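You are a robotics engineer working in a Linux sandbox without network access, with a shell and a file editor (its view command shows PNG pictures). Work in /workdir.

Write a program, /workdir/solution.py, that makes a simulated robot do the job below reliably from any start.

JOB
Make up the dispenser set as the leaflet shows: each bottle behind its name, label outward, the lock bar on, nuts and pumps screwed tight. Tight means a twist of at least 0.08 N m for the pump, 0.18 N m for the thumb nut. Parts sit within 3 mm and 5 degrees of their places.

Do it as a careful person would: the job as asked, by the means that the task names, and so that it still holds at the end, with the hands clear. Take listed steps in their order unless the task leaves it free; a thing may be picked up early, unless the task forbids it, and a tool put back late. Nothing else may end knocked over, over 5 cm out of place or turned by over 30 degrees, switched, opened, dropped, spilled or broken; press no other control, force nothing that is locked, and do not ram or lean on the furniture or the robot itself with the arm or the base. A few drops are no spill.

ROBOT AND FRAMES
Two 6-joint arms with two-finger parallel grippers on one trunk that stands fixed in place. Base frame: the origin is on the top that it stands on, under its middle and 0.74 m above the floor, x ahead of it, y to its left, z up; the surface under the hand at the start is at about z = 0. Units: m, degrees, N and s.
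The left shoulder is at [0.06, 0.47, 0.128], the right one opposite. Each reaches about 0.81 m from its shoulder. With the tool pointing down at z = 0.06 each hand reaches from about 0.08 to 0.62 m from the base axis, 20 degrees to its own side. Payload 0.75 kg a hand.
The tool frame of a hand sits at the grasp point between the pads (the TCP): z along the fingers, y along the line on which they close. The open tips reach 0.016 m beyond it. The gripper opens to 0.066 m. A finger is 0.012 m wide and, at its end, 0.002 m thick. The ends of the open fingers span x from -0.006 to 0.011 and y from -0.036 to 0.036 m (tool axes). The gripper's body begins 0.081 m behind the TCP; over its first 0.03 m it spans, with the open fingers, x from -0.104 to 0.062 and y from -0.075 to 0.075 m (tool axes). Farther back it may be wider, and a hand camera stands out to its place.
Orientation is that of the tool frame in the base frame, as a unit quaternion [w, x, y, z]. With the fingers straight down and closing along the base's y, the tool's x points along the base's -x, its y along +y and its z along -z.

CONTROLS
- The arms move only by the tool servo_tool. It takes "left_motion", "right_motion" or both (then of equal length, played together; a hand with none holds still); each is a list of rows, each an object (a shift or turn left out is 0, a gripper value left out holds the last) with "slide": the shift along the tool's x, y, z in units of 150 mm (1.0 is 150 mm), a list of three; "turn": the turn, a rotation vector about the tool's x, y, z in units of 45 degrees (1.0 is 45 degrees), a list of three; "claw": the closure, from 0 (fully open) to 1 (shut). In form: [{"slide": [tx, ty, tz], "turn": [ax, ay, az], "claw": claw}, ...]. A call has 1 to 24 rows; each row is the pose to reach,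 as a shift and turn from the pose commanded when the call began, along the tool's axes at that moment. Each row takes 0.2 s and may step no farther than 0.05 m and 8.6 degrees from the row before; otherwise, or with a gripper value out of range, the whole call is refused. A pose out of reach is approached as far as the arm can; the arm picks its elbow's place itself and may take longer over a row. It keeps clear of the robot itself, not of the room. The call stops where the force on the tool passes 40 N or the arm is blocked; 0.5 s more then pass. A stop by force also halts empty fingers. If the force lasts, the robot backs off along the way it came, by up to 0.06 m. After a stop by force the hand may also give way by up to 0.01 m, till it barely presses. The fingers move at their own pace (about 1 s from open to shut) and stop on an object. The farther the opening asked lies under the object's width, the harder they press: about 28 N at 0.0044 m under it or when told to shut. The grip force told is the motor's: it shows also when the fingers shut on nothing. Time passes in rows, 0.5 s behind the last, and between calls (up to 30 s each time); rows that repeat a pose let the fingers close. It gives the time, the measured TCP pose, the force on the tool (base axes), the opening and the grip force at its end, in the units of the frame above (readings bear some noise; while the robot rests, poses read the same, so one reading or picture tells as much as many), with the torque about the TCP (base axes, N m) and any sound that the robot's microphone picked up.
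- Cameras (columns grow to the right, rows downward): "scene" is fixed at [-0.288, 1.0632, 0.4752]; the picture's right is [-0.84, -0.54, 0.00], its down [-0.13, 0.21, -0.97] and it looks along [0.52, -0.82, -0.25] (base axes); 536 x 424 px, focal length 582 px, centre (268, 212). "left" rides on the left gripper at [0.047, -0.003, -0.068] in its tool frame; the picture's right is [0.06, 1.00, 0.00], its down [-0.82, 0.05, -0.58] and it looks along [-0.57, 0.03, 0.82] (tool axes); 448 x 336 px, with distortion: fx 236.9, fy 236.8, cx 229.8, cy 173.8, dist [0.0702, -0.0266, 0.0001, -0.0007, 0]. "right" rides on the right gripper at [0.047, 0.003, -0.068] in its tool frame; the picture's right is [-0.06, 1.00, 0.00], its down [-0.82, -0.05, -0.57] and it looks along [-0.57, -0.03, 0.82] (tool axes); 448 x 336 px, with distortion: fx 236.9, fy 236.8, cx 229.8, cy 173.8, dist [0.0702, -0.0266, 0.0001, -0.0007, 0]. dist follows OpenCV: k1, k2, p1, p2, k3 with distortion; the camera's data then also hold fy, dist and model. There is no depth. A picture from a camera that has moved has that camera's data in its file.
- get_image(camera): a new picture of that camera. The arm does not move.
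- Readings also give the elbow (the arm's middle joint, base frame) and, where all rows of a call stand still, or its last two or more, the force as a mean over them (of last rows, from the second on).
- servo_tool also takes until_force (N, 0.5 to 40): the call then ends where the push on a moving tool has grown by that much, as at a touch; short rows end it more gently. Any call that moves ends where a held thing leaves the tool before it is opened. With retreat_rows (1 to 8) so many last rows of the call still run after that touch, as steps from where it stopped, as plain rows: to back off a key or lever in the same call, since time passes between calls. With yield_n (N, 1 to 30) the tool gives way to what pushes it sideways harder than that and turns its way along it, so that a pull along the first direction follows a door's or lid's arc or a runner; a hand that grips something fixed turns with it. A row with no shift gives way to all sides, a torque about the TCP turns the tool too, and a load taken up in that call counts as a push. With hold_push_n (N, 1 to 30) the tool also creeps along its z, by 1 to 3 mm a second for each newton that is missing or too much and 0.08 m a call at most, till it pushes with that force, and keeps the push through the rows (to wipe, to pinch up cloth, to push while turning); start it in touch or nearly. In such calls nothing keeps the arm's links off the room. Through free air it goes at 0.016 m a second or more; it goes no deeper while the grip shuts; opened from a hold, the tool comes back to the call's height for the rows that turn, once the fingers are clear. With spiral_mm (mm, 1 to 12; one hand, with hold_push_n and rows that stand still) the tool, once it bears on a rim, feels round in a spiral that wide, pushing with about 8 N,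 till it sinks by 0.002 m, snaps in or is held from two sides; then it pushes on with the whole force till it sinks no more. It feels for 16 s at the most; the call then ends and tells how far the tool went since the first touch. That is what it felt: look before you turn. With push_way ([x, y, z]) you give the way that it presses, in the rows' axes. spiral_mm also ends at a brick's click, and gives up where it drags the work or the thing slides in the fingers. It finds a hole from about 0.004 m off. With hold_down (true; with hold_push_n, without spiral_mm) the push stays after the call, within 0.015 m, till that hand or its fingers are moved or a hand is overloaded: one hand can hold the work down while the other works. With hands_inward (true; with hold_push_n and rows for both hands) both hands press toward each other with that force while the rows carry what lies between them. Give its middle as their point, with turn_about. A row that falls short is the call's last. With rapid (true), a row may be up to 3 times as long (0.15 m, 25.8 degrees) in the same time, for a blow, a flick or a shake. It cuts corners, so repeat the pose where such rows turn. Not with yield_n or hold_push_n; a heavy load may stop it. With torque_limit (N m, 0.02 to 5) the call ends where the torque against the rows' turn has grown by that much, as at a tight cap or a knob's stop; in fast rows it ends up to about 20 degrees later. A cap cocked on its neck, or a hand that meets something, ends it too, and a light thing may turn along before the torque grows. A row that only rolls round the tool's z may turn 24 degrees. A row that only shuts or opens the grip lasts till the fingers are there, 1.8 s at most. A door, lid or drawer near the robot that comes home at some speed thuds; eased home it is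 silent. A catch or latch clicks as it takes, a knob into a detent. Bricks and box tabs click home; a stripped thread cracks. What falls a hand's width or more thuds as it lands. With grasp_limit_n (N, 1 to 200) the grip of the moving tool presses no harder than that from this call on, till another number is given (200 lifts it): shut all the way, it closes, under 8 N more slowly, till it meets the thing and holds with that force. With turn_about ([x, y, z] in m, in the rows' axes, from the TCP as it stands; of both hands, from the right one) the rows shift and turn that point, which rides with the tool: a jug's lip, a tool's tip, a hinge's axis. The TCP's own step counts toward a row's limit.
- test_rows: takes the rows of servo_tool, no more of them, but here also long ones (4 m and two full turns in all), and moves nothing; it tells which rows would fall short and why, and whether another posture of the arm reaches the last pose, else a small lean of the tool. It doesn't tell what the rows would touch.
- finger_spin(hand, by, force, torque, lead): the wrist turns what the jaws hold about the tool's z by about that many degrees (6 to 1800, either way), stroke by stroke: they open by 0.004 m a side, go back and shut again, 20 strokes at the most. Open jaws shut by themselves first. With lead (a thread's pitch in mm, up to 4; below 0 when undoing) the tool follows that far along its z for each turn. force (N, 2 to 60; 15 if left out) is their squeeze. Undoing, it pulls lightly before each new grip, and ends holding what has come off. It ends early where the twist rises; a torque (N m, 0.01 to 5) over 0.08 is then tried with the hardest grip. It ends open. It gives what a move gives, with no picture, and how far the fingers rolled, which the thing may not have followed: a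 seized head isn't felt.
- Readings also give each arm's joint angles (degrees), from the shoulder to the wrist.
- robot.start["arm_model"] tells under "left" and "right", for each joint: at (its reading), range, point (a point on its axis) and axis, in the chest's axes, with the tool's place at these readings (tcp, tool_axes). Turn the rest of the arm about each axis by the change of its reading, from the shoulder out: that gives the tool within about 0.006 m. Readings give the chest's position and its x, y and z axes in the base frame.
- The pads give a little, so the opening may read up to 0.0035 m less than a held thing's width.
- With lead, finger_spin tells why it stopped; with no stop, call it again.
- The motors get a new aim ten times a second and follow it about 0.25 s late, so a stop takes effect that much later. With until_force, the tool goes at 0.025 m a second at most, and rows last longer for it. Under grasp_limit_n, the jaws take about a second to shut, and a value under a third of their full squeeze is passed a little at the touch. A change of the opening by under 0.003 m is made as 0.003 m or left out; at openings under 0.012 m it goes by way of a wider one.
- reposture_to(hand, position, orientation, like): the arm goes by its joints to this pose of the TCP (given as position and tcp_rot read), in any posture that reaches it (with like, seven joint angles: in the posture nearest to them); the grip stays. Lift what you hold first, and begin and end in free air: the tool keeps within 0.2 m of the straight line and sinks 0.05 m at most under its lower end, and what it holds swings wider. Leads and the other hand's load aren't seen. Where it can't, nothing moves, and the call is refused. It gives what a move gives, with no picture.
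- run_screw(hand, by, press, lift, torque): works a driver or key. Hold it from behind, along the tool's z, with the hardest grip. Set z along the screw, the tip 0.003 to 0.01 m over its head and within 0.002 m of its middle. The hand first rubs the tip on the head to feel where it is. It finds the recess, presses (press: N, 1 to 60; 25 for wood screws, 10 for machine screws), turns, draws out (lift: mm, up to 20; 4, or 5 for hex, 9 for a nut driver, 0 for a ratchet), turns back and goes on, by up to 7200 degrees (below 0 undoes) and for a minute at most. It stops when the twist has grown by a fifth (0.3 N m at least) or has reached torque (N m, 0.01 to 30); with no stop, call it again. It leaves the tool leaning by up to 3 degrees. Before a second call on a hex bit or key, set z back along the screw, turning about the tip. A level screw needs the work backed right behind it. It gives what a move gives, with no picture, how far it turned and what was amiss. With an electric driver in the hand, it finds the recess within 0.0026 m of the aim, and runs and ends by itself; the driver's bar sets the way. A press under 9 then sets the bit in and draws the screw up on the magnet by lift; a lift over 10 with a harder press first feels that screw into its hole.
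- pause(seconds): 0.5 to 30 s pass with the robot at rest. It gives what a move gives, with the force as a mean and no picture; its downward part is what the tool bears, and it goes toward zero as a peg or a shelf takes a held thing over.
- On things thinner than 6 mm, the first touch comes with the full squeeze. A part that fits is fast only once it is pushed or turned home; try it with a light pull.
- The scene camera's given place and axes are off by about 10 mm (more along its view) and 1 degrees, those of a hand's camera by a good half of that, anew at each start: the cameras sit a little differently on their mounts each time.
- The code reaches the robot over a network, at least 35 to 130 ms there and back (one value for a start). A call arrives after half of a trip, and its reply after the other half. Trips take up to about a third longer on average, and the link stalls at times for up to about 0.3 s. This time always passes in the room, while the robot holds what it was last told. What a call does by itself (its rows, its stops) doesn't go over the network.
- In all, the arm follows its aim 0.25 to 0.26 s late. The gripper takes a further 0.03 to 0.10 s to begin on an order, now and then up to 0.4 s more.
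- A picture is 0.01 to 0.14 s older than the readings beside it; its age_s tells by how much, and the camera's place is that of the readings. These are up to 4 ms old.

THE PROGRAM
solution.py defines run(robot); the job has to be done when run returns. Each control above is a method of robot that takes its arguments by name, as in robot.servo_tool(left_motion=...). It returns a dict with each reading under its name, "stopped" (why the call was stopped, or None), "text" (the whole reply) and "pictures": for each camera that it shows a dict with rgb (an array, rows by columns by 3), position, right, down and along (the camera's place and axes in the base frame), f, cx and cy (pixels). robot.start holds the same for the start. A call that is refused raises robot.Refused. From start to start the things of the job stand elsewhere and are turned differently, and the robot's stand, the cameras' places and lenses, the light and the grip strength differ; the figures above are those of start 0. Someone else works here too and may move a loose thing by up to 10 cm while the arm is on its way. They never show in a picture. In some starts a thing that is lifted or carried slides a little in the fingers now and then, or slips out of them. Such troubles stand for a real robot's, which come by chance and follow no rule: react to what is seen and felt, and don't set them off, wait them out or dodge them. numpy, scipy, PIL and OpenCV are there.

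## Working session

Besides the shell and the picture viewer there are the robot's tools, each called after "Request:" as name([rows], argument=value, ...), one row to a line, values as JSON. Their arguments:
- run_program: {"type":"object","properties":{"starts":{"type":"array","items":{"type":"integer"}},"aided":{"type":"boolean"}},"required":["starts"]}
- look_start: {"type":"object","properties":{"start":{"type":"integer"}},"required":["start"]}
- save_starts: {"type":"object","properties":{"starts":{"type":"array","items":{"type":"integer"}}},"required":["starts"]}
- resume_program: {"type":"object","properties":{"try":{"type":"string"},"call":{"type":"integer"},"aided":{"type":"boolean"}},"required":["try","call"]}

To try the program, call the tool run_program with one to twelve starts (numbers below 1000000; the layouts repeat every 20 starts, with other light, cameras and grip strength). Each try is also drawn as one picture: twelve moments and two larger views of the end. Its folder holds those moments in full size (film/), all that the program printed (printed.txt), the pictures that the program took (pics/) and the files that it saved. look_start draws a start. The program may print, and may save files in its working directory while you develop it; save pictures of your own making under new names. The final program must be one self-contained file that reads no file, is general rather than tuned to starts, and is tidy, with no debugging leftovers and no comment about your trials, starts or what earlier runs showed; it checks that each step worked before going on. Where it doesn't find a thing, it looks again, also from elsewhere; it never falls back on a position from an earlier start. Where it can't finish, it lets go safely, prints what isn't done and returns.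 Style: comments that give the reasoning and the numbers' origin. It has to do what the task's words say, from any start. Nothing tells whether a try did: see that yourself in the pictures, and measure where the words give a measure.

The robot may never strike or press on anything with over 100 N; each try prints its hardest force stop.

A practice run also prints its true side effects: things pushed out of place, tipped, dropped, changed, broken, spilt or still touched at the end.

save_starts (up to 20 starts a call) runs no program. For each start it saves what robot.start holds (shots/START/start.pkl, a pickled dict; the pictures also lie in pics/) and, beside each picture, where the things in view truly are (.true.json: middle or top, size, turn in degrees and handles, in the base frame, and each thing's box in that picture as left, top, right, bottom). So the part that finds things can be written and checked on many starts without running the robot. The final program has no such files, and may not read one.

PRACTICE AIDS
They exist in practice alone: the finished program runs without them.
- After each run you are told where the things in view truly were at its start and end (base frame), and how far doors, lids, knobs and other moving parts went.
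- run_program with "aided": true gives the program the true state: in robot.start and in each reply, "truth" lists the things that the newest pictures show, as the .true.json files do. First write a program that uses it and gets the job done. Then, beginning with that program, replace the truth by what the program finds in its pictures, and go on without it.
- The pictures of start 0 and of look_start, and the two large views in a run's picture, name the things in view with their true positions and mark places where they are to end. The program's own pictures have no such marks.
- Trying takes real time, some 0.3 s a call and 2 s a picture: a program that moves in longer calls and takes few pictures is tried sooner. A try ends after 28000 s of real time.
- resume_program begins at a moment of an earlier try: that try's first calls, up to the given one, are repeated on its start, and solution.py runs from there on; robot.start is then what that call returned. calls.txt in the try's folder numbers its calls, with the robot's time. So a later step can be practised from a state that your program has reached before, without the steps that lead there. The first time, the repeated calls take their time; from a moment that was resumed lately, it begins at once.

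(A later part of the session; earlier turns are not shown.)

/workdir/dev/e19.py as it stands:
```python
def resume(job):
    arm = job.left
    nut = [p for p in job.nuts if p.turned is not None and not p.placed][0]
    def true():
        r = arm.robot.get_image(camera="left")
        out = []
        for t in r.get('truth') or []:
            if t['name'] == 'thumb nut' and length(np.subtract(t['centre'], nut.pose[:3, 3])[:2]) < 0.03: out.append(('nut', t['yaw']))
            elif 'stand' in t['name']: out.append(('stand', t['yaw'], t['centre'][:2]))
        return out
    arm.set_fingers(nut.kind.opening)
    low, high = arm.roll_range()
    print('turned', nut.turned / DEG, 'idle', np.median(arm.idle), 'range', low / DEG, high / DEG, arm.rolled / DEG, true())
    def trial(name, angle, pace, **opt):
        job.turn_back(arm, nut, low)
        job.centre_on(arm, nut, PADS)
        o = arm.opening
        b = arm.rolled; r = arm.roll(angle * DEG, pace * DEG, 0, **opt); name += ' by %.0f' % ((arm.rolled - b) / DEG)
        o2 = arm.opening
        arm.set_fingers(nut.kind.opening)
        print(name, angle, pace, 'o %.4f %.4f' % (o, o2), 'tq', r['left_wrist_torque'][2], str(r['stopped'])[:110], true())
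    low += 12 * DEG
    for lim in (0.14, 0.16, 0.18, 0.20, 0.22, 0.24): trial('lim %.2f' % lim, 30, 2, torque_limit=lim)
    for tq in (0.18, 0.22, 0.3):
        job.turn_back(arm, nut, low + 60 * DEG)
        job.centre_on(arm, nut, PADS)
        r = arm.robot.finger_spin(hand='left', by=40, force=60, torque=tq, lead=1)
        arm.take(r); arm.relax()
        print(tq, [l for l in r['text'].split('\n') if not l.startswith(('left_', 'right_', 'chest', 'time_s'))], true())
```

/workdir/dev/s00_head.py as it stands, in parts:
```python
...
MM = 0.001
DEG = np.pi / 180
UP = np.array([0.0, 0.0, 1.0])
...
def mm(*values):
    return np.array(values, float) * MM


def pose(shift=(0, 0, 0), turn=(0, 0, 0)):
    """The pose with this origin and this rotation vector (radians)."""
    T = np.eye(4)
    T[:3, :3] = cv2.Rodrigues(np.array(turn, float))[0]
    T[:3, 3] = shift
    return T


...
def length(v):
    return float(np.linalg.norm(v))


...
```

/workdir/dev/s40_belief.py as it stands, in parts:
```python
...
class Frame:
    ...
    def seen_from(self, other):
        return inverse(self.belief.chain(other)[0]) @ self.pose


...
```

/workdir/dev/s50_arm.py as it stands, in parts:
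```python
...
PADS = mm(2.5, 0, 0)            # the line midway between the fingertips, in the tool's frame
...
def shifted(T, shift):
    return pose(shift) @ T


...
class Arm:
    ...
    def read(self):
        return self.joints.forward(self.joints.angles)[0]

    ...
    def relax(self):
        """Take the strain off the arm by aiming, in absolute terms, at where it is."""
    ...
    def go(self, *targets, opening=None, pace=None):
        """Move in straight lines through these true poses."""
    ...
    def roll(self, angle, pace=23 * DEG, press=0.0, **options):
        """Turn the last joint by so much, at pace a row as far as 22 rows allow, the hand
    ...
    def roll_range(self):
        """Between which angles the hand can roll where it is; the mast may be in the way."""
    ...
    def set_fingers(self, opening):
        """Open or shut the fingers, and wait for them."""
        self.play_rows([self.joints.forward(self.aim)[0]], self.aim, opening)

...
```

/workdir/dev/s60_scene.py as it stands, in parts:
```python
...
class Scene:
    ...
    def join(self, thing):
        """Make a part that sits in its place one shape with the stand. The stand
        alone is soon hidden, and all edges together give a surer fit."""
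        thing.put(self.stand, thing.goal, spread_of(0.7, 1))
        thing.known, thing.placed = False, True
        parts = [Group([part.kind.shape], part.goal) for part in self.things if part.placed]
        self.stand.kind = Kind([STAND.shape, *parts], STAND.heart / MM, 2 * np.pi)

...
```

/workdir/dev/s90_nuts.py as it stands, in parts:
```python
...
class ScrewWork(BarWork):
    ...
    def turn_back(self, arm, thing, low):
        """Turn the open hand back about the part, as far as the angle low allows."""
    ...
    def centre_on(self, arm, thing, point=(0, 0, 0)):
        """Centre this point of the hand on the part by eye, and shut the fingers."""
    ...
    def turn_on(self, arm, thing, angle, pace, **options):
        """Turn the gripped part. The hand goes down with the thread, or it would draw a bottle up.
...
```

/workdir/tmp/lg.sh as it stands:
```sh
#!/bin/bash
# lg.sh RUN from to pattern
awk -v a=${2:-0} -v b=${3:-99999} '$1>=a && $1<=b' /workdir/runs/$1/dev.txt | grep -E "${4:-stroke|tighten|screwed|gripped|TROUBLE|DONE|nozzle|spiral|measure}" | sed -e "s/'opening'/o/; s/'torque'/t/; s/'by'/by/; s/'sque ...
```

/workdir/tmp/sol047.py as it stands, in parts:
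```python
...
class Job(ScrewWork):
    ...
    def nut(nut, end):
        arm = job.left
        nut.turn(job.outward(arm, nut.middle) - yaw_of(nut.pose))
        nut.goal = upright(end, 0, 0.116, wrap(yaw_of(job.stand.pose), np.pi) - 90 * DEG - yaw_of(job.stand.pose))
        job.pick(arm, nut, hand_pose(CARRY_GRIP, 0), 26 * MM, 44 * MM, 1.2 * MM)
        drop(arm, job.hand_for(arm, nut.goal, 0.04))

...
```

```bash
cd /workdir; cat runs/062_start241/printed.txt | cut -c1-700
```

```text
turned 2260.4649521446454 idle 0.1 range -160.0 159.99999999999997 -132.645885279833 [('stand', 11.0, [0.221, 0.005]), ('nut', -76.0)]
lim 0.14 by 5 30 2 o 0.0246 0.0246 tq -0.09 stopped in row 4 (left hand): the torque grew by the amount asked; the commanded pose is now the measured one [('stand', 11.0, [0.221, 0.005]), ('nut', -76.0)]
lim 0.16 by 4 30 2 o 0.0246 0.0246 tq -0.15 stopped in row 3 (left hand): the torque grew by the amount asked; the commanded pose is now the measured one [('stand', 11.0, [0.221, 0.005]), ('nut', -76.0)]
lim 0.18 by 5 30 2 o 0.0246 0.0246 tq -0.21 stopped in row 4 (left hand): the torque grew by the amount asked; the commanded pose is now the measured one [('stand', 11.0, [0.221, 0.005]), ('nut', -76.0)]
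lim 0.20 by 5 30 2 o 0.0246 0.0246 tq -0.16 stopped in row 4 (left hand): the torque grew by the amount asked; the commanded pose is now the measured one [('stand', 11.0, [0.221, 0.005]), ('nut', -76.0)]
lim 0.22 by 29 30 2 o 0.0246 0.0246 tq 0.05 None [('stand', 11.0, [0.221, 0.005]), ('nut', -77.0)]
lim 0.24 by 30 30 2 o 0.0246 0.0248 tq 0.05 None [('stand', 11.0, [0.221, 0.005]), ('nut', -78.0)]
0.18 ['stopped: the force on the tool changed by as much as was asked; the commanded pose is now the measured one', 'fingers rolled: 7.0', 'strokes: 1'] [('stand', 11.0, [0.221, 0.005]), ('nut', -78.0)]
0.22 ['stopped: the force on the tool changed by as much as was asked; the commanded pose is now the measured one', 'fingers rolled: 8.0', 'strokes: 1'] [('stand', 11.0, [0.221, 0.005]), ('nut', -78.0)]
0.3 ['stopped: the force on the tool changed by as much as was asked; the commanded pose is now the measured one', 'fingers rolled: 8.0', 'strokes: 1'] [('stand', 11.0, [0.221, 0.005]), ('nut', -78.0)]
```

```bash
cd /workdir; python3 - <<'E'
s=open('dev/e19.py').read()
s=s[:s.index("    for lim in (0.14")]
s+='''    for step, n in ((1, 16), (1, 16), (0.5, 24), (0.5, 24)):
        job.turn_back(arm, nut, low)
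        job.centre_on(arm, nut, PADS)
        tw = [job.turn_on(arm, nut, step * DEG, 3 * DEG)[0] for k in range(n)]
        o = arm.opening
        arm.set_fingers(nut.kind.opening)
        print(step, np.round(tw, 2).tolist(), o, true())
'''
open('dev/e20.py','w').write(s)
E
python3 build.py dev/e20.py 060_start241 562
```

```text
2639 lines
```

Request:
resume_program(try="060_start241", call=562, aided=true)

```text
start 241: the program ran to its end; ended at 1001 s after 110 calls; force stops 0; side effects: none; picture: runs/063_start241/film.png
truly, at the start (base frame, m): dispenser stand middle [0.319, 0.011, 0.064], turned -6.0 degrees; shampoo bottle middle [0.38, 0.36, 0.068], turned -92.0 degrees; conditioner bottle middle [0.48, 0.356, 0.068], turned -92.0 degrees; body wash bottle middle [0.28, 0.364, 0.068], turned -92.0 degrees; lock bar middle [0.377, -0.172, 0.024], turned -8.0 degrees; pump middle [0.274, -0.249, 0.074], turned -98.0 degrees; pump middle [0.358, -0.26, 0.074], turned -98.0 degrees; thumb nut middle [0.327, 0.277, 0.016], turned -2.0 degrees; thumb nut middle [0.427, 0.273, 0.016], turned -2.0 degrees; blue pump tray middle [0.371, -0.216, 0.047], turned -98.0 degrees; blue bottle tray middle [0.379, 0.325, 0.007], turned -92.0 degrees; dispenser leaflet middle [0.684, 0.057, 0.133], turned -91.0 degrees
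truly, at the end (base frame, m): dispenser stand middle [0.221, 0.005, 0.064], turned 11.0 degrees; shampoo bottle middle [0.157, -0.008, 0.074], turned 11.0 degrees; conditioner bottle middle [0.221, 0.005, 0.074], turned 11.0 degrees; body wash bottle middle [0.285, 0.018, 0.074], turned 12.0 degrees; lock bar middle [0.22, 0.004, 0.112], turned 11.0 degrees; pump middle [0.274, -0.249, 0.074], turned -98.0 degrees; pump middle [0.358, -0.26, 0.074], turned -98.0 degrees; pump middle [0.443, -0.271, 0.074], turned -98.0 degrees; thumb nut middle [0.101, -0.019, 0.125], turned -96.0 degrees; thumb nut middle [0.34, 0.029, 0.125], turned -81.0 degrees; blue pump tray middle [0.371, -0.216, 0.047], turned -98.0 degrees; blue bottle tray middle [0.379, 0.325, 0.007], turned -92.0 degrees; dispenser leaflet middle [0.684, 0.057, 0.133], turned -91.0 degrees
turned 2260.4649521446454 idle 0.1 range -160.0 159.99999999999997 -132.645885279833 [('stand', 11.0, [0.221, 0.005]), ('nut', -76.0)]
1 [0.03, 0.05, 0.09, 0.13, 0.14, 0.13, 0.18, 0.2, 0.2, 0.17, 0.19, 0.16, 0.14, 0.12, 0.1, 0.14] 0.0251 [('stand', 11.0, [0.221, 0.005]), ('nut', -78.0)]
1 [0.0, -0.03, -0.01, 0.04, 0.08, 0.09, 0.09, 0.14, 0.18, 0.2, 0.19, 0.16, 0.14, 0.13, 0.1, 0.13] 0.025 [('stand', 11.0, [0.221, 0.005]), ('nut', -80.0)]
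0.5 [-0.05, -0.05, -0.03, 0.0, -0.02, -0.01, 0.03, -0.01, -0.01, 0.04, 0.06, 0.11, 0.1, 0.09, 0.07, 0.1, 0.17, 0.19, 0.06, 0.16, 0.18, 0.14, 0.2, 0.08] 0.0246 [('stand', 11.0, [0.221, 0.005]), ('nut', -81.0)]
0.5 [-0.06, 0.04, 0.04, -0.06, -0.03, -0.03, -0.02, -0.01, -0.02, -0.01, -0.01, -0.01, 0.05, 0.06, 0.05, 0.09, 0.08, 0.13, 0.14, 0.16, 0.14, 0.14, 0.23, 0.16] 0.0246 [('stand', 11.0, [0.221, 0.005]), ('nut', -81.0)]
```

```bash
cd /workdir; cp tmp/final_058.py solution.py; python3 - <<'E'
import glob,cv2,numpy as np,os
fs=sorted(glob.glob('runs/058_start241/pics/*.png'),key=lambda f:int(os.path.basename(f).split('_')[0]))
n=lambda f:int(os.path.basename(f).split('_')[0])
print([os.path.basename(f)[:-4].replace('_left','L').replace('_right','R') for f in fs])
sel=[f for f in fs if 370<n(f)<900]
sel=sel[::max(1,len(sel)//48+ (len(sel)%48>0))][:48]
ims=[cv2.resize(cv2.imread(f),(200,150),interpolation=cv2.INTER_AREA) for f in sel]
for im,f in zip(ims,sel): cv2.putText(im,os.path.basename(f)[:-4],(3,14),0,0.5,(0,255,255),1)
while len(ims)%7: ims.append(ims[0]*0)
cv2.imwrite('tmp/m.png',np.vstack([np.hstack(ims[i:i+7]) for i in range(0,len(ims),7)]))
E
```

```text
['000_scene', '000L', '000R', '003L', '006L', '008L', '012R', '015R', '017R', '021L', '033L', '036L', '053L', '055L', '059R', '063L', '065L', '068L', '070L', '078L', '083L', '084R', '087L', '088R', '096L', '097R', '100L', '101R', '103L', '104R', '107L', '108R', '112R', '113L', '117R', '120L', '123L', '125L', '127L', '129L', '138L', '143L', '144R', '146L', '147R', '153L', '154R', '157L', '158R', '160L', '161R', '163L', '164R', '169R', '170L', '173R', '177L', '179L', '181L', '183L', '190L', '195L', '196R', '198L', '199R', '201L', '202R', '204L', '205R', '210R', '211L', '214R', '216R', '220R', '222R', '226R', '230R',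 '231L', '233R', '234L', '241R', '242L', '245R', '246L', '248R', '249L', '253L', '254R', '259L', '261L', '263L', '271L', '275L', '280L', '287L', '290L', '291L', '297L', '308L', '314L', '321L', '327L', '334L', '340L', '347L', '362L', '368L', '390L', '398L', '421L', '429L', '451L', '459L', '480L', '487L', '508L', '516L', '538L', '541R', '546R', '556R', '577R', '585R', '606R', '615R', '636R', '643R', '663R', '671R', '693R', '701R', '725L', '727L', '729L', '735L', '737L', '742L', '745L', '747L', '748L', '755L', '763L', '772L', '778L', '786L', '793L', '799L', '806L', '815L', '835L', '844L', '863L', '871L', '889L', '897L', '917R', '919R', '921R', '923R', '929R', '931R', '936R', '940R', '943R', '946R', '947R', '955R', '964R', '975R', '983R', '995R', '1002R', '1015R', '1017R', '1019R', '1021R', '1028R', '1030R', '1035R', '1041R', '1044R', '1046R', '1047R', '1055R', '1063R', '1075R', '1085R', '1094R', '1102R', '1119R', '1121R', '1123R', '1125R', '1134R', '1137R', '1141R', '1146R', '1150R', '1152R', '1153R', '1161R', '1171R', '1183R', '1194R', '1205R', '1211R']
```

View /workdir/tmp/m.png

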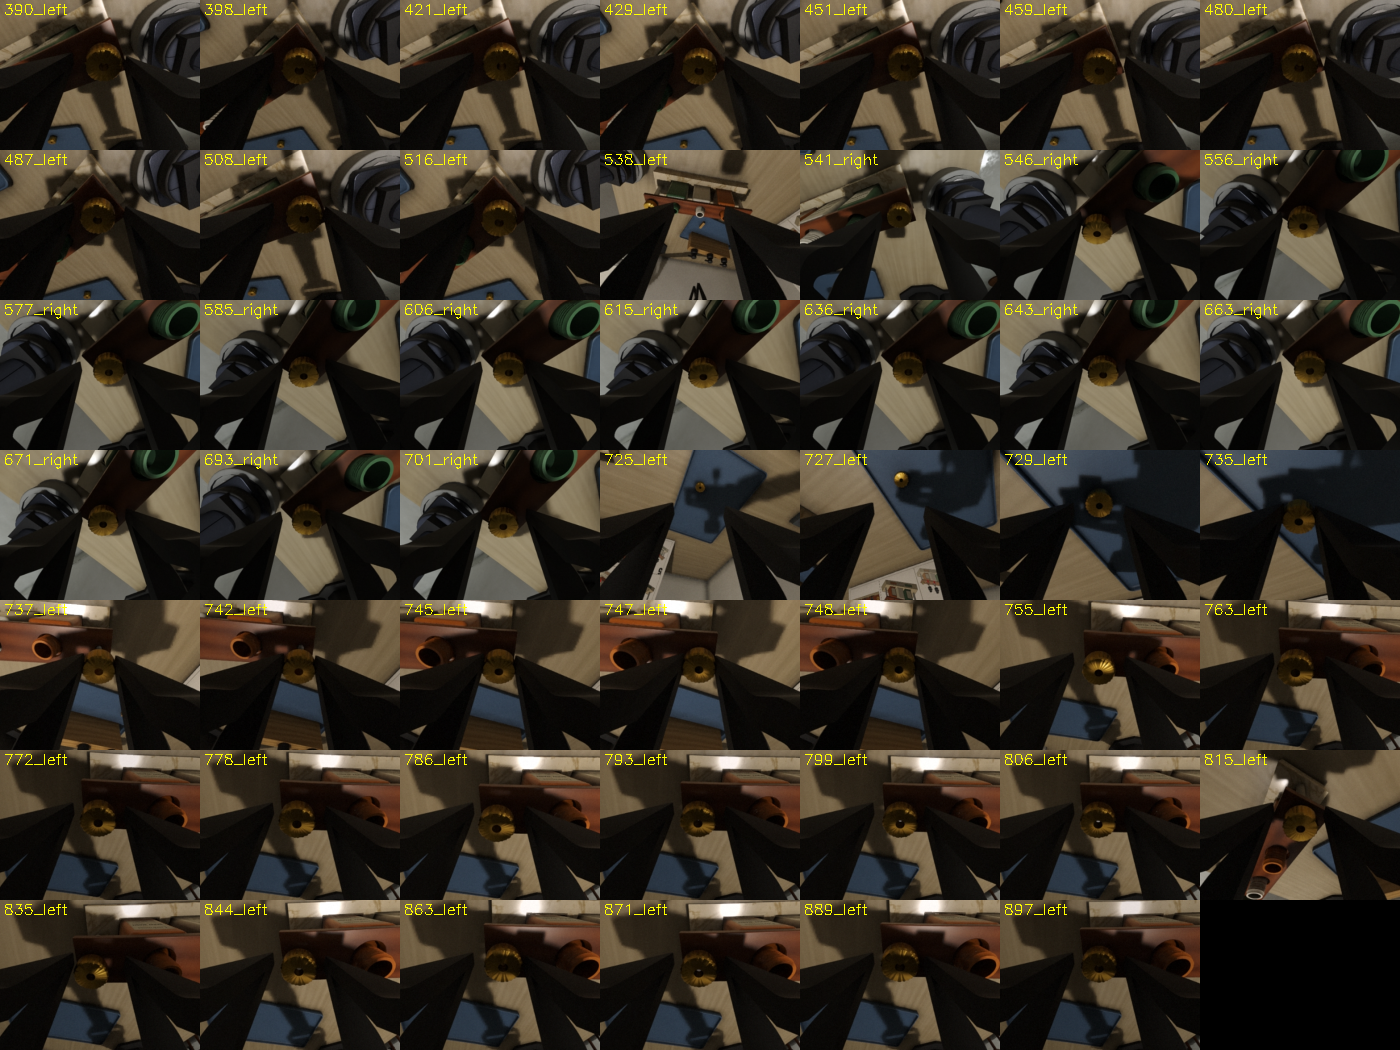

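```bash
cd /workdir; grep -n "^NUT\b\|^NUT \|^PADS\|^PINCH\|^TIPS\|^BAR_\|^STUD\|^CORNERS\|^GAPE\|^FINGER" -B2 -A4 solution.py | cut -c1-170 | head -120; grep -n "def finger_hulls" -B14 -A22 solution.py; grep -n "def settle" -A48 solution.py
```

```text
520-DECK = 35 * MM              # top of the stand's base
521-POCKET_FLOOR = 12 * MM
522:BAR_SEAT = 108 * MM         # the posts' shoulders
523:STUD_TIP = 128 * MM
524-BOTTLE_SHOULDER = 95 * MM
525-BOTTLE_TOP = 123 * MM
526:BAR_THICKNESS = 8 * MM
527:BAR_GRIPS = mm(33, -33, 99, -99)    # between its holes
528-NECK_RIM = 14 * MM          # how high over its place a pump rests on top of the neck
529-TUBE = 80 * MM              # a pump's dip tube, under its collar
530-TRAY_FLOOR = 6 * MM
531-RACK_TOP = 94 * MM
--
584-           list(itertools.product((-110, -95, -38, -28, 28, 38, 95, 110), (-14, 0, 14), (6,))), np.pi,
585-           hold=(44, 56, 4), weight=0.6, feet=((-POST, 0, 0), (POST, 0, 0)))
586:NUT = Kind([Rod(0, 0, *mm(8, 0, 7), rims=("foot",)), Rod(0, 0, *mm(13.2, 7, 18.4), rims=("foot",)),
587-            Rod(0, 0, *mm(12.7, 18.4, 19), rims=("top",)), Mark(circle(0, 0, *mm(19, 3.25), dark=1))],
588-           list(itertools.product((-7, 0, 7), (-7, 7), (13, 17))), 0, hold=(26, 42, 13))
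589-PUMP = Kind([Rod(0, 0, *mm(16, 0, 17.5), dark=1), Rod(0, 0, *mm(6, 17.5, 28), rims=(), dark=1),
590-             Rod(0, 0, *mm(12.1, 28, 37.4), dark=1),
--
731-JOINTS = [0, 1, 3, 4, 5, 6]     # the third of the seven listed joints is fixed
732-SLIDE, TURN = 0.15, 45 * DEG    # the units of a row
733:GAPE = 66 * MM
734-DOWN = pose(turn=(0, np.pi, 0))
735:PADS = mm(2.5, 0, 0)            # the line midway between the fingertips, in the tool's frame
736:PINCH = mm(2.5, 0, 12)          # the point on it at which they bear
737-# The corners of the fingertips, and those of the gripper's body, rail and camera.
738:TIPS = mm(*itertools.product((-2.5, 7.5), (-1, 1), (16,)))
739:CORNERS = mm(*itertools.product((-110, 35), (-28, 28), (-88,)),
740-             *itertools.product((-16, 16), (-77, 77), (-79,)), (68, 0, -83), (63, 0, -72))
741-WRIST = (0, 0, -0.2)            # where the last three axes meet, in the tool's frame
742-# Upper arm and forearm span 0.604 m when straight; the arm still tracks well at 0.599.
743-STRETCH = 0.598
774-
775-
776-def fingers(opening):
777-    """The outline of both fingers in the tool's frame, as the hand's camera sees it."""
778-    rows = []
779-    for s in (-1, 1):
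780-        def at(x, y, z):
781-            return mm(x, 0, z) + (0, s * (opening / 2 + y * MM), 0)
782-        rows += [stroke(at(7.35, 0, 16), at(-2.35, 0, 16), (0, s, 0)),
783-                 stroke(at(7.35, 2, 16), at(13.7, 16.1, -16), (-1, 0, 0)),
784-                 stroke(at(-2.35, 0, 16), at(-15.2, 3.5, -20), (0, s, 0))]
785-    return Group([Mark(np.vstack(rows), (0, 0, -1))])
786-
787-
788:def finger_hulls(opening):
789-    """Points whose hull takes in a finger, with 1 mm to spare, for each finger."""
790-    hull = mm((6.2, -0.8, 17), (6.2, 4, 17), (-4.6, -0.8, 17), (-4.6, 4, 17), (14.5, -0.8, -24),
791-              (14.5, 22, -24), (-19, 3, -24), (-19, 22, -24), (17, -0.8, -38), (17, 50, -30),
792-              (-35, 3, -60), (-35, 50, -60)) + (0, opening / 2, 0)
793-    return hull, hull * (1, -1, 1)
794-
795-
796-def hand_clearance(points, opening):
797-    """About how near these points (tool frame) come to the hand, whose outline is
798-    as the other hand's camera shows it."""
799-    x, y, z = points[:, 0], np.abs(points[:, 1]), points[:, 2]
800-    back = np.clip(16 * MM - z, 0, 66 * MM)     # the fingers thicken behind their tips
801-    out = y - opening / 2
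802-    finger = np.max([z - 16 * MM, 0.95 * (x - 7.5 * MM - 0.33 * back), 0.95 * (-2.5 * MM - 0.37 * back - x),
803-                     0.09 * back - out, 0.9 * (out - 2 * MM - 0.44 * back)], axis=0)
804-    rail = np.max([z + 79 * MM, np.abs(x) - 16 * MM, y - 77 * MM], axis=0)
805-    body = np.max([z + 88 * MM, x - 35 * MM, -110 * MM - x, y - 28 * MM], axis=0)
806-    camera = np.linalg.norm(points - mm(52, 0, -83), axis=1) - 16 * MM
807-    return np.min([finger, rail, body, camera], initial=1.0)
808-
809-
810-class Joints(Frame):
1072:    def settle(self, T, within=1.5 * MM, points=((0, 0, 0),), tries=6, height=2.5 * MM):
1073-        """Correct in free air till these points (tool axes) are within so much of where T
1074-        puts them, sideways and in height. The joints stick and slip by 0.2 degrees,
1075-        so this takes a few goes; it tells whether it got there."""
1076-        for attempt in range(tries + 1):
1077-            off = carry(self.pose, points) - carry(T, points)
1078-            if np.linalg.norm(off[:, :2], axis=1).max() < within and abs(off[:, 2].mean()) < height:
1079-                return True
1080-            if attempt == tries:
1081-                return False
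1082-            self.go(T)
1083-            if self.pose[2, 3] > T[2, 3] + 0.01:    # in free air the hand never rests so high
1084-                raise Trouble(f"something is in the way of the {self.side} hand")
1085-            self.sag += 0.6 * np.clip(self.solve(T) - self.joints.angles, -DEG, DEG)
1086-
1087-    def stir(self, radii, sink, twist=0.0):
1088-        """Circle three times about the commanded pose, the radius going from one value to
1089-        the other, while sinking by so much; twist is a rocking about the upright."""
1090-        start, s = self.joints.forward(self.aim)[0], np.arange(1, 23) / 22
1091-        radius = np.interp(s, (0, 0.1, 0.95, 1), (0, *radii, 0))
1092-        ways = np.c_[radius * np.cos(6 * np.pi * s), radius * np.sin(6 * np.pi * s), -sink * s]
1093-        rocking = twist * np.sin(10 * np.pi * s)
1094-        poses = [shifted(start @ pose(turn=(0, 0, rock)), way) for rock, way in zip(rocking, ways)]
1095-        reply = self.play_rows(poses + poses[-1:], self.joints.backward(poses[-1], self.aim))
1096-        if reply["halted"]:
1097-            raise Trouble(f"the {self.side} arm was stopped: {reply['halted'][:80]}")
1098-
1099-    @property
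1100-    def rolled(self):
1101-        """The last joint's angle, counted the way that a screw is done up."""
1102-        return self.joints.sense * self.joints.angles[5]
1103-
1104-    def roll(self, angle, pace=23 * DEG, press=0.0, **options):
1105-        """Turn the last joint by so much, at pace a row as far as 22 rows allow, the hand
1106-        first aiming deeper by press."""
1107-        if self.adrift:
1108-            self.relax()
1109-        count = min(int(abs(angle) / pace) + 1, 22)
1110-        turns = [angle * min(k / count, 1) for k in range(0 if press else 1, count + 2)]
1111-        rows = [{"slide": [0, 0, press / SLIDE], "turn": [0, 0, float(turn / TURN)]} for turn in turns]
1112-        self.aim = self.joints.backward(self.joints.forward(self.aim)[0] @ pose((0, 0, press)), self.aim)
1113-        self.aim[5] += self.joints.sense * angle
1114-        return self.call("servo_tool", **{self.side + "_motion": rows}, **options)
1115-
1116-    def roll_range(self):
1117-        """Between which angles the hand can roll where it is; the mast may be in the way."""
1118-        ends = []
1119-        for end in (-160 * DEG, 160 * DEG):
1120-            turns = np.linspace(0, end - self.rolled, 25)
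```

```bash
cd /workdir; python3 - <<'E'
s=open('dev/e19.py').read()
s=s[:s.index("    for lim in (0.14")]
s+='''    low += 20 * DEG
    for rep in range(2):
      for x, dz in ((2.5, 0), (2.5, -3.5), (2.5, 3.5), (2.5, 7), (0.5, -3), (4.5, -3)):
        job.turn_back(arm, nut, low)
        job.centre_on(arm, nut, mm(x, 0, dz))
        at = nut.seen_from(arm.hand)[:3, 3] / MM
        tw, os_ = [], []
        for k in range(22):
            tw.append(job.turn_on(arm, nut, 1.5 * DEG, 3 * DEG)[0]); os_.append(arm.opening)
        arm.set_fingers(nut.kind.opening)
        sm = np.convolve(tw, np.ones(3) / 3, 'valid')
        print(x, dz, 'at', np.round(at, 1), 'peak %.3f mean %.3f' % (sm.max(), np.mean(tw[2:])), 'o %.1f %.1f' % (min(os_) / MM, max(os_) / MM), ' '.join('%d' % round(t * 100) for t in tw), true()[-1:])
'''
open('dev/e21.py','w').write(s)
E
python3 build.py dev/e21.py 060_start241 562
```

```text
2644 lines
```

Request:
resume_program(try="060_start241", call=562, aided=true)

```text
start 241: the program ran to its end; ended at 1286 s after 372 calls; force stops 0; side effects: none; picture: runs/064_start241/film.png
truly, at the start (base frame, m): dispenser stand middle [0.319, 0.011, 0.064], turned -6.0 degrees; shampoo bottle middle [0.38, 0.36, 0.068], turned -92.0 degrees; conditioner bottle middle [0.48, 0.356, 0.068], turned -92.0 degrees; body wash bottle middle [0.28, 0.364, 0.068], turned -92.0 degrees; lock bar middle [0.377, -0.172, 0.024], turned -8.0 degrees; pump middle [0.274, -0.249, 0.074], turned -98.0 degrees; pump middle [0.358, -0.26, 0.074], turned -98.0 degrees; thumb nut middle [0.327, 0.277, 0.016], turned -2.0 degrees; thumb nut middle [0.427, 0.273, 0.016], turned -2.0 degrees; blue pump tray middle [0.371, -0.216, 0.047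], turned -98.0 degrees; blue bottle tray middle [0.379, 0.325, 0.007], turned -92.0 degrees; dispenser leaflet middle [0.684, 0.057, 0.133], turned -91.0 degrees
truly, at the end (base frame, m): dispenser stand middle [0.22, 0.007, 0.064], turned 12.0 degrees; shampoo bottle middle [0.156, -0.007, 0.074], turned 12.0 degrees; conditioner bottle middle [0.221, 0.007, 0.074], turned 12.0 degrees; body wash bottle middle [0.284, 0.02, 0.074], turned 12.0 degrees; lock bar middle [0.22, 0.006, 0.112], turned 12.0 degrees; pump middle [0.274, -0.249, 0.074], turned -98.0 degrees; pump middle [0.358, -0.26, 0.074], turned -98.0 degrees; pump middle [0.443, -0.271, 0.074], turned -98.0 degrees; thumb nut middle [0.101, -0.019, 0.125], turned -95.0 degrees; thumb nut middle [0.34, 0.032, 0.125], turned -92.0 degrees; blue pump tray middle [0.371, -0.216, 0.047], turned -98.0 degrees; blue bottle tray middle [0.379, 0.325, 0.007], turned -92.0 degrees; dispenser leaflet middle [0.684, 0.057, 0.133], turned -91.0 degrees
turned 2260.4649521446454 idle 0.1 range -160.0 159.99999999999997 -132.645885279833 [('stand', 11.0, [0.221, 0.005]), ('nut', -76.0)]
2.5 0 at [ 2.3  1.1 21.3] peak 0.203 mean 0.112 o 24.6 25.3 7 4 6 -1 2 -6 3 7 10 15 19 16 21 14 21 21 19 16 12 11 11 7 [('nut', -78.0)]
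2.5 -3.5 at [ 3.6  0.5 18. ] peak 0.190 mean 0.111 o 24.6 25.3 10 6 8 0 0 1 -6 3 6 10 15 22 16 19 20 18 15 17 16 15 15 13 [('nut', -79.0)]
2.5 3.5 at [ 1.8  0.9 23. ] peak 0.213 mean 0.106 o 24.6 25.3 11 7 8 8 3 0 2 -3 2 9 13 16 23 23 18 15 20 14 11 11 9 10 [('nut', -81.0)]
2.5 7 at [ 3.  1. 28.] peak 0.223 mean 0.101 o 24.6 25.3 11 9 8 5 7 1 -1 1 -8 3 7 7 14 23 23 21 16 19 12 15 14 15 [('nut', -82.0)]
0.5 -3 at [-0.   0.9 20.4] peak 0.190 mean 0.095 o 24.5 25.3 9 11 7 6 4 0 -3 2 -1 1 5 4 15 12 19 19 19 17 13 18 17 16 [('nut', -83.0)]
4.5 -3 at [ 5.   0.6 17. ] peak 0.170 mean 0.118 o 24.5 25.0 13 13 9 12 10 14 12 8 7 9 1 6 10 13 13 15 16 17 14 14 20 17 [('nut', -91.0)]
2.5 0 at [ 3.4  1.1 22.2] peak 0.223 mean 0.115 o 24.5 25.3 24 24 19 18 12 15 19 12 11 8 8 9 12 6 0 3 2 9 10 16 16 24 [('nut', -91.0)]
2.5 -3.5 at [ 3.2  0.6 18.2] peak 0.213 mean 0.093 o 24.6 25.3 24 20 17 18 14 11 11 10 7 2 1 6 0 1 -1 0 3 7 15 20 23 21 [('nut', -91.0)]
2.5 3.5 at [ 1.8  1.  24.6] peak 0.240 mean 0.116 o 24.6 25.3 22 21 19 15 15 12 16 11 8 11 7 4 4 4 0 1 5 11 17 20 25 27 [('nut', -92.0)]
2.5 7 at [ 2.5  0.7 27.3] peak 0.183 mean 0.107 o 24.5 25.3 16 20 19 16 16 14 12 12 15 9 5 9 8 5 2 3 2 4 10 12 20 21 [('nut', -92.0)]
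0.5 -3 at [ 0.5  1.1 19.6] peak 0.167 mean 0.087 o 24.6 25.3 9 16 20 12 18 16 14 14 15 12 7 4 -1 4 2 0 -5 2 5 8 10 17 [('nut', -92.0)]
4.5 -3 at [ 4.3  0.8 18.5] peak 0.203 mean 0.106 o 24.3 25.3 16 20 25 15 18 10 10 9 10 10 11 0 3 1 9 4 11 11 12 14 14 15 [('nut', -92.0)]
```

```bash
cd /workdir; cat runs/064_start241/printed.txt | cut -c1-300
```

```text
turned 2260.4649521446454 idle 0.1 range -160.0 159.99999999999997 -132.645885279833 [('stand', 11.0, [0.221, 0.005]), ('nut', -76.0)]
2.5 0 at [ 2.3  1.1 21.3] peak 0.203 mean 0.112 o 24.6 25.3 7 4 6 -1 2 -6 3 7 10 15 19 16 21 14 21 21 19 16 12 11 11 7 [('nut', -78.0)]
2.5 -3.5 at [ 3.6  0.5 18. ] peak 0.190 mean 0.111 o 24.6 25.3 10 6 8 0 0 1 -6 3 6 10 15 22 16 19 20 18 15 17 16 15 15 13 [('nut', -79.0)]
2.5 3.5 at [ 1.8  0.9 23. ] peak 0.213 mean 0.106 o 24.6 25.3 11 7 8 8 3 0 2 -3 2 9 13 16 23 23 18 15 20 14 11 11 9 10 [('nut', -81.0)]
2.5 7 at [ 3.  1. 28.] peak 0.223 mean 0.101 o 24.6 25.3 11 9 8 5 7 1 -1 1 -8 3 7 7 14 23 23 21 16 19 12 15 14 15 [('nut', -82.0)]
0.5 -3 at [-0.   0.9 20.4] peak 0.190 mean 0.095 o 24.5 25.3 9 11 7 6 4 0 -3 2 -1 1 5 4 15 12 19 19 19 17 13 18 17 16 [('nut', -83.0)]
4.5 -3 at [ 5.   0.6 17. ] peak 0.170 mean 0.118 o 24.5 25.0 13 13 9 12 10 14 12 8 7 9 1 6 10 13 13 15 16 17 14 14 20 17 [('nut', -91.0)]
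2.5 0 at [ 3.4  1.1 22.2] peak 0.223 mean 0.115 o 24.5 25.3 24 24 19 18 12 15 19 12 11 8 8 9 12 6 0 3 2 9 10 16 16 24 [('nut', -91.0)]
2.5 -3.5 at [ 3.2  0.6 18.2] peak 0.213 mean 0.093 o 24.6 25.3 24 20 17 18 14 11 11 10 7 2 1 6 0 1 -1 0 3 7 15 20 23 21 [('nut', -91.0)]
2.5 3.5 at [ 1.8  1.  24.6] peak 0.240 mean 0.116 o 24.6 25.3 22 21 19 15 15 12 16 11 8 11 7 4 4 4 0 1 5 11 17 20 25 27 [('nut', -92.0)]
2.5 7 at [ 2.5  0.7 27.3] peak 0.183 mean 0.107 o 24.5 25.3 16 20 19 16 16 14 12 12 15 9 5 9 8 5 2 3 2 4 10 12 20 21 [('nut', -92.0)]
0.5 -3 at [ 0.5  1.1 19.6] peak 0.167 mean 0.087 o 24.6 25.3 9 16 20 12 18 16 14 14 15 12 7 4 -1 4 2 0 -5 2 5 8 10 17 [('nut', -92.0)]
4.5 -3 at [ 4.3  0.8 18.5] peak 0.203 mean 0.106 o 24.3 25.3 16 20 25 15 18 10 10 9 10 10 11 0 3 1 9 4 11 11 12 14 14 15 [('nut', -92.0)]
```

```bash
cd /workdir; bash tmp/lg.sh 060_start242 280 430 "stroke|tighten|screwed" 120 | tail -32; cat > dev/e22.py <<'E'

def resume(job):
    arm = job.left
    nut = [p for p in job.nuts if p.turned is not None and not p.placed][0]
    def true():
        r = arm.robot.get_image(camera="left")
        tr = r.get('truth') or []
        n = [t['yaw'] for t in tr if t['name'] == 'thumb nut' and length(np.subtract(t['centre'], nut.pose[:3, 3])[:2]) < 0.03]
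        s = [t['yaw'] for t in tr if 'stand' in t['name']]
        return int(n[0] - s[0]) if n and s else None
    arm.set_fingers(nut.kind.opening)
    low, high = arm.roll_range()
    low += 30 * DEG
    print('turned', nut.turned / DEG, 'idle', np.median(arm.idle), true())
    job.turn_back(arm, nut, low)
    job.centre_on(arm, nut)
    job.turn_on(arm, nut, 2135 * DEG - nut.turned, 12 * DEG)
    arm.set_fingers(nut.kind.opening)
    for n in (24, 14, 8, 8):
        job.centre_on(arm, nut, PADS)
        out = []
        for k in range(n):
            tw = job.turn_on(arm, nut, 2 * DEG, 3 * DEG)[0]
            out.append('%s:%d' % (true(), round(tw * 100)))
        arm.set_fingers(nut.kind.opening)
        print('T%d' % (nut.turned / DEG), ' '.join(out), 'open', true())
        arm.roll(-12 * DEG)
E
```

```text
281 stroke {by: 283.5373, total: 1418.4345, t: 0.08, o: 0.0249}
289 stroke {by: 283.9328, total: 1702.3673, t: 0.09, o: 0.0244}
296 stroke {by: 283.9173, total: 1986.2846, t: 0.14, o: 0.0249}
303 stroke {by: 113.2611, total: 2099.5456, t: 0.1, o: 0.0244}
304 stroke {by: 64.6033, total: 2164.149, t: 0.16, o: 0.0244}
305 stroke {by: 14.9243, total: 2179.0733, t: -0.16, o: 0.0244}
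313 stroke {by: 1.6129, total: 2180.6862, t: 0.3, o: 0.0244}
314 stroke {by: 2.9352, total: 2183.6214, t: 0.32, o: 0.0244}
315 stroke {by: 2.9479, total: 2186.5693, t: 0.38, o: 0.0244}
316 stroke {by: 3.2601, total: 2189.8294, t: 0.4, o: 0.0244}
316 tighten {twists: [0.0, 0.19, 0.21, 0.27, 0.29], friction: 0.11}
317 screwed {total: 2189.8294}
359 stroke {by: 284.0162, total: 284.0162, t: 0.1, o: 0.0244}
367 stroke {by: 283.7176, total: 567.7338, t: 0.14, o: 0.0249}
375 stroke {by: 284.3652, total: 852.099, t: 0.11, o: 0.0244}
382 stroke {by: 284.2129, total: 1136.312, t: 0.06, o: 0.0249}
389 stroke {by: 284.2448, total: 1420.5568, t: 0.11, o: 0.0244}
395 stroke {by: 283.1613, total: 1703.7181, t: 0.06, o: 0.0249}
401 stroke {by: 283.5793, total: 1987.2974, t: 0.08, o: 0.0244}
408 stroke {by: 112.6454, total: 2099.9428, t: 0.14, o: 0.0249}
409 stroke {by: 64.922, total: 2164.8648, t: 0.04, o: 0.0244}
410 stroke {by: 12.2161, total: 2177.0809, t: -0.24, o: 0.0241}
419 stroke {by: 1.8648, total: 2178.9457, t: 0.25, o: 0.0244}
420 stroke {by: 3.0429, total: 2181.9886, t: 0.34, o: 0.0244}
421 stroke {by: 2.9345, total: 2184.9232, t: 0.34, o: 0.0244}
422 stroke {by: 3.0445, total: 2187.9676, t: 0.35, o: 0.0244}
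423 stroke {by: 2.9455, total: 2190.9131, t: 0.38, o: 0.0244}
423 tighten {twists: [0.0, 0.145, 0.235, 0.235, 0.245, 0.275], friction: 0.105}
424 screwed {total: 2190.9131}
```

```bash
cd /workdir; python3 build.py dev/e22.py 060_start242 296
```

```text
2636 lines
```

Request:
resume_program(try="060_start242", call=296, aided=true)

```text
start 242: the program crashed; ended at 491 s after 9 calls; force stops 0; side effects: soap nut0 is still touched; picture: runs/065_start242/film.png
truly, at the start (base frame, m): dispenser stand middle [0.334, 0.048, 0.064], turned 0.0 degrees; shampoo bottle middle [0.345, 0.354, 0.068], turned -80.0 degrees; conditioner bottle middle [0.443, 0.37, 0.068], turned -80.0 degrees; body wash bottle middle [0.246, 0.337, 0.068], turned -80.0 degrees; lock bar middle [0.37, -0.178, 0.024], turned -7.0 degrees; pump middle [0.268, -0.256, 0.074], turned -97.0 degrees; pump middle [0.353, -0.267, 0.074], turned -97.0 degrees; pump middle [0.437, -0.277, 0.074], turned -97.0 degrees; thumb nut middle [0.31, 0.261, 0.016], turned 10.0 degrees; thumb nut middle [0.408, 0.278, 0.016], turned 10.0 degrees; blue pump tray middle [0.365, -0.223, 0.047], turned -97.0 degrees; blue bottle tray middle [0.35, 0.319, 0.007], turned -80.0 degrees; dispenser leaflet middle [0.698, -0.009, 0.133], turned -83.0 degrees
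truly, at the end (base frame, m): dispenser stand middle [0.215, 0.012, 0.064], turned 12.0 degrees; shampoo bottle middle [0.151, -0.002, 0.074], turned 12.0 degrees; conditioner bottle middle [0.215, 0.012, 0.074], turned 11.0 degrees; body wash bottle middle [0.279, 0.025, 0.074], turned 11.0 degrees; lock bar middle [0.215, 0.012, 0.112], turned 12.0 degrees; pump middle [0.268, -0.256, 0.074], turned -97.0 degrees; pump middle [0.353, -0.267, 0.074], turned -97.0 degrees; pump middle [0.437, -0.277, 0.074], turned -97.0 degrees; thumb nut middle [0.095, -0.014, 0.126], turned 148.0 degrees; thumb nut middle [0.408, 0.278, 0.016], turned 10.0 degrees; blue pump tray middle [0.365, -0.223, 0.047], turned -97.0 degrees; blue bottle tray middle [0.35, 0.319, 0.007], turned -80.0 degrees
turned 1702.3672721951675 idle 0.10500000000000001 136
Traceback (most recent call last):
  File "solution.py", line 981, in call
    reply = getattr(self.robot, control)(**options)
  File "solution.py", line 2614, in call
    try: r=getattr(s._r,name)(**k)
           ~~~~~~~~~~~~~~~~~~^^^^^
Refused: 9.17705786252675 is not a number from -8.88889 to 8.88889

During handling of the above exception, another exception occurred:

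Traceback (most recent call last):
  File "solution.py", line 2626, in run
    try: _run(_Recorder(robot))
         ~~~~^^^^^^^^^^^^^^^^^^
  File "solution.py", line 2562, in run
    resume(job)
    ~~~~~~^^^^^
  File "solution.py", line 2542, in resume
    job.turn_on(arm, nut, 2135 * DEG - nut.turned, 12 * DEG)
    ~~~~~~~~~~~^^^^^^^^^^^^^^^^^^^^^^^^^^^^^^^^^^^^^^^^^^^^^
  File "solution.py", line 2248, in turn_on
    reply = arm.roll(angle, pace, THREADS[thing.kind].lead * angle / (2 * np.pi), **options)
  File "solution.py", line 1119, in roll
    return self.call("servo_tool", **{self.side + "_motion": rows}, **options)
           ~~~~~~~~~^^^^^^^^^^^^^^^^^^^^^^^^^^^^^^^^^^^^^^^^^^^^^^^^^^^^^^^^^^
  File "solution.py", line 984, in call
    raise Trouble(f"the robot refused a move: {refusal}")
<run_path>.Trouble: the robot refused a move: 9.17705786252675 is not a number from -8.88889 to 8.88889
```

```bash
cd /workdir; python3 build.py dev/e22.py 060_start242 297
```

```text
2636 lines
```

Request:
resume_program(try="060_start242", call=297, aided=true)

```text
start 242: the program ran to its end; ended at 595 s after 154 calls; force stops 0; side effects: none; picture: runs/066_start242/film.png
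truly, at the start (base frame, m): dispenser stand middle [0.334, 0.048, 0.064], turned 0.0 degrees; shampoo bottle middle [0.345, 0.354, 0.068], turned -80.0 degrees; conditioner bottle middle [0.443, 0.37, 0.068], turned -80.0 degrees; body wash bottle middle [0.246, 0.337, 0.068], turned -80.0 degrees; lock bar middle [0.37, -0.178, 0.024], turned -7.0 degrees; pump middle [0.268, -0.256, 0.074], turned -97.0 degrees; pump middle [0.353, -0.267, 0.074], turned -97.0 degrees; pump middle [0.437, -0.277, 0.074], turned -97.0 degrees; thumb nut middle [0.31, 0.261, 0.016], turned 10.0 degrees; thumb nut middle [0.408, 0.278, 0.016], turned 10.0 degrees; blue pump tray middle [0.365, -0.223, 0.047], turned -97.0 degrees; blue bottle tray middle [0.35, 0.319, 0.007], turned -80.0 degrees; dispenser leaflet middle [0.698, -0.009, 0.133], turned -83.0 degrees
truly, at the end (base frame, m): dispenser stand middle [0.214, 0.013, 0.064], turned 12.0 degrees; shampoo bottle middle [0.15, -0.001, 0.074], turned 12.0 degrees; conditioner bottle middle [0.214, 0.013, 0.074], turned 11.0 degrees; body wash bottle middle [0.279, 0.026, 0.074], turned 11.0 degrees; lock bar middle [0.215, 0.013, 0.112], turned 11.0 degrees; pump middle [0.268, -0.256, 0.074], turned -97.0 degrees; pump middle [0.353, -0.267, 0.074], turned -97.0 degrees; pump middle [0.437, -0.277, 0.074], turned -97.0 degrees; thumb nut middle [0.095, -0.012, 0.125], turned -61.0 degrees; thumb nut middle [0.408, 0.278, 0.016], turned 10.0 degrees; blue pump tray middle [0.365, -0.223, 0.047], turned -97.0 degrees; blue bottle tray middle [0.35, 0.319, 0.007], turned -80.0 degrees
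turned 1986.2845549915162 idle 0.11 136
T2181 -15:1 -17:-1 -19:-3 -21:0 -23:-5 -26:1 -27:3 -29:-1 -32:-1 -33:-3 -36:2 -37:2 -39:2 -41:2 -43:5 -45:6 -47:4 -49:6 -51:7 -53:8 -55:12 -57:19 -59:14 -61:20 open -61
T2208 -61:8 -61:5 -61:2 -61:7 -61:19 -61:22 -63:26 -64:23 -65:34 -67:32 -68:33 -68:31 -69:31 -69:27 open -69
T2223 -69:19 -69:24 -69:29 -70:36 -70:25 -70:26 -71:22 -71:22 open -71
T2238 -71:27 -71:33 -72:35 -72:29 -72:19 -72:22 -73:17 -73:21 open -73
```

```bash
cd /workdir; python3 - <<'E'
s=open('dev/e22.py').read()
s=s[:s.index("    low += 30 * DEG")]
s+='''    low += 32 * DEG
    for x, dz in ((4.5, -3), (2.5, -5), (5, 0), (4.5, -3)):
        job.turn_back(arm, nut, low)
        job.centre_on(arm, nut, mm(x, 0, dz))
        at = nut.seen_from(arm.hand)[:3, 3] / MM
        out = []
        for k in range(22):
            tw = job.turn_on(arm, nut, 1.5 * DEG, 3 * DEG)[0]
            f = arm.force @ arm.pose[:3, :3]
            out.append('%s:%d' % (true(), round(tw * 100)) + ('(%d,%d,%d)' % tuple(f) if k % 7 == 0 else ''))
        arm.set_fingers(nut.kind.opening)
        print(x, dz, np.round(at, 1), ' '.join(out), 'open', true())
'''
open('dev/e23.py','w').write(s)
E
python3 build.py dev/e23.py 060_start241 562
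```

```text
2633 lines
```

Request:
resume_program(try="060_start241", call=562, aided=true)

```text
start 241: the program ran to its end; ended at 1033 s after 221 calls; force stops 0; side effects: none; picture: runs/067_start241/film.png
truly, at the start (base frame, m): dispenser stand middle [0.319, 0.011, 0.064], turned -6.0 degrees; shampoo bottle middle [0.38, 0.36, 0.068], turned -92.0 degrees; conditioner bottle middle [0.48, 0.356, 0.068], turned -92.0 degrees; body wash bottle middle [0.28, 0.364, 0.068], turned -92.0 degrees; lock bar middle [0.377, -0.172, 0.024], turned -8.0 degrees; pump middle [0.274, -0.249, 0.074], turned -98.0 degrees; pump middle [0.358, -0.26, 0.074], turned -98.0 degrees; thumb nut middle [0.327, 0.277, 0.016], turned -2.0 degrees; thumb nut middle [0.427, 0.273, 0.016], turned -2.0 degrees; blue pump tray middle [0.371, -0.216, 0.047], turned -98.0 degrees; blue bottle tray middle [0.379, 0.325, 0.007], turned -92.0 degrees; dispenser leaflet middle [0.684, 0.057, 0.133], turned -91.0 degrees
truly, at the end (base frame, m): dispenser stand middle [0.221, 0.006, 0.064], turned 12.0 degrees; shampoo bottle middle [0.157, -0.008, 0.074], turned 12.0 degrees; conditioner bottle middle [0.221, 0.006, 0.074], turned 12.0 degrees; body wash bottle middle [0.285, 0.02, 0.074], turned 12.0 degrees; lock bar middle [0.22, 0.006, 0.112], turned 12.0 degrees; pump middle [0.274, -0.249, 0.074], turned -98.0 degrees; pump middle [0.358, -0.26, 0.074], turned -98.0 degrees; pump middle [0.443, -0.271, 0.074], turned -98.0 degrees; thumb nut middle [0.101, -0.019, 0.125], turned -96.0 degrees; thumb nut middle [0.34, 0.031, 0.125], turned -80.0 degrees; blue pump tray middle [0.371, -0.216, 0.047], turned -98.0 degrees; blue bottle tray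 middle [0.379, 0.325, 0.007], turned -92.0 degrees; dispenser leaflet middle [0.684, 0.057, 0.133], turned -91.0 degrees
4.5 -3 [ 4.1  1.3 19.5] -87:5(0,1,0) -87:4 -87:2 -87:2 -87:1 -87:2 -87:0 -87:4(0,-1,-2) -87:10 -87:11 -87:15 -87:19 -88:20 -88:15 -88:17(2,-7,-5) -88:11 -88:10 -88:13 -88:1 -88:-2 -88:3 -88:5(-1,-3,0) open -88
2.5 -5 [-0.6  0.7 17.7] -88:5(1,-4,1) -88:6 -88:-2 -88:1 -88:-2 -88:2 -89:-9 -89:0(2,-7,0) -89:2 -89:13 -89:10 -89:21 -90:21 -90:31 -90:14(1,-8,0) -90:17 -91:11 -91:13 -91:11 -91:7 -91:1 -91:-4(0,-8,0) open -91
5 0 [ 3.9  1.1 20.9] -91:6(3,-2,0) -91:2 -91:6 -91:2 -91:0 -91:3 -91:-3 -91:4(1,-3,0) -91:-1 -91:9 -91:13 -91:17 -91:18 -91:14 -92:16(0,5,0) -92:19 -92:17 -92:20 -92:14 -92:13 -92:4 -92:6(-1,-2,0) open -92
4.5 -3 [ 5.5  0.9 19.2] -92:11(0,-3,-1) -92:11 -92:14 -92:10 -92:7 -92:-4 -92:-2 -92:-1(0,-2,0) -92:3 -92:6 -92:4 -92:10 -92:15 -92:14 -92:14(-1,-1,0) -92:13 -92:14 -92:16 -92:12 -92:1 -92:3 -92:5(-1,-4,0) open -92
```

```bash
cd /workdir; python3 - <<'E'
s=open('dev/e22.py').read()
s=s[:s.index("    low += 30 * DEG")]
s+='''    low += 32 * DEG
    for push in (10, 20, 0, 20):
        job.turn_back(arm, nut, low)
        job.centre_on(arm, nut, mm(2.5, 0, -2))
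        z = arm.pose[2, 3]
        if push: arm.go(shifted(arm.pose, -push * MM * UP), pace=0.004)
        out = ['dz %.1f' % ((arm.pose[2, 3] - z) / MM)]
        for k in range(22):
            tw = job.turn_on(arm, nut, 1.5 * DEG, 3 * DEG)[0]
            f = arm.force @ arm.pose[:3, :3]
            out.append('%s:%d' % (true(), round(tw * 100)) + ('(%d,%d,%d)' % tuple(f) if k % 7 == 0 else ''))
        out.append('dz %.1f' % ((arm.pose[2, 3] - z) / MM))
        arm.relax()
        arm.set_fingers(nut.kind.opening)
        job.centre_on(arm, nut)
        arm.set_fingers(nut.kind.opening)
        print(push, ' '.join(out), 'open', true())
'''
open('dev/e24.py','w').write(s)
E
python3 build.py dev/e24.py 060_start241 562
```

```text
2638 lines
```

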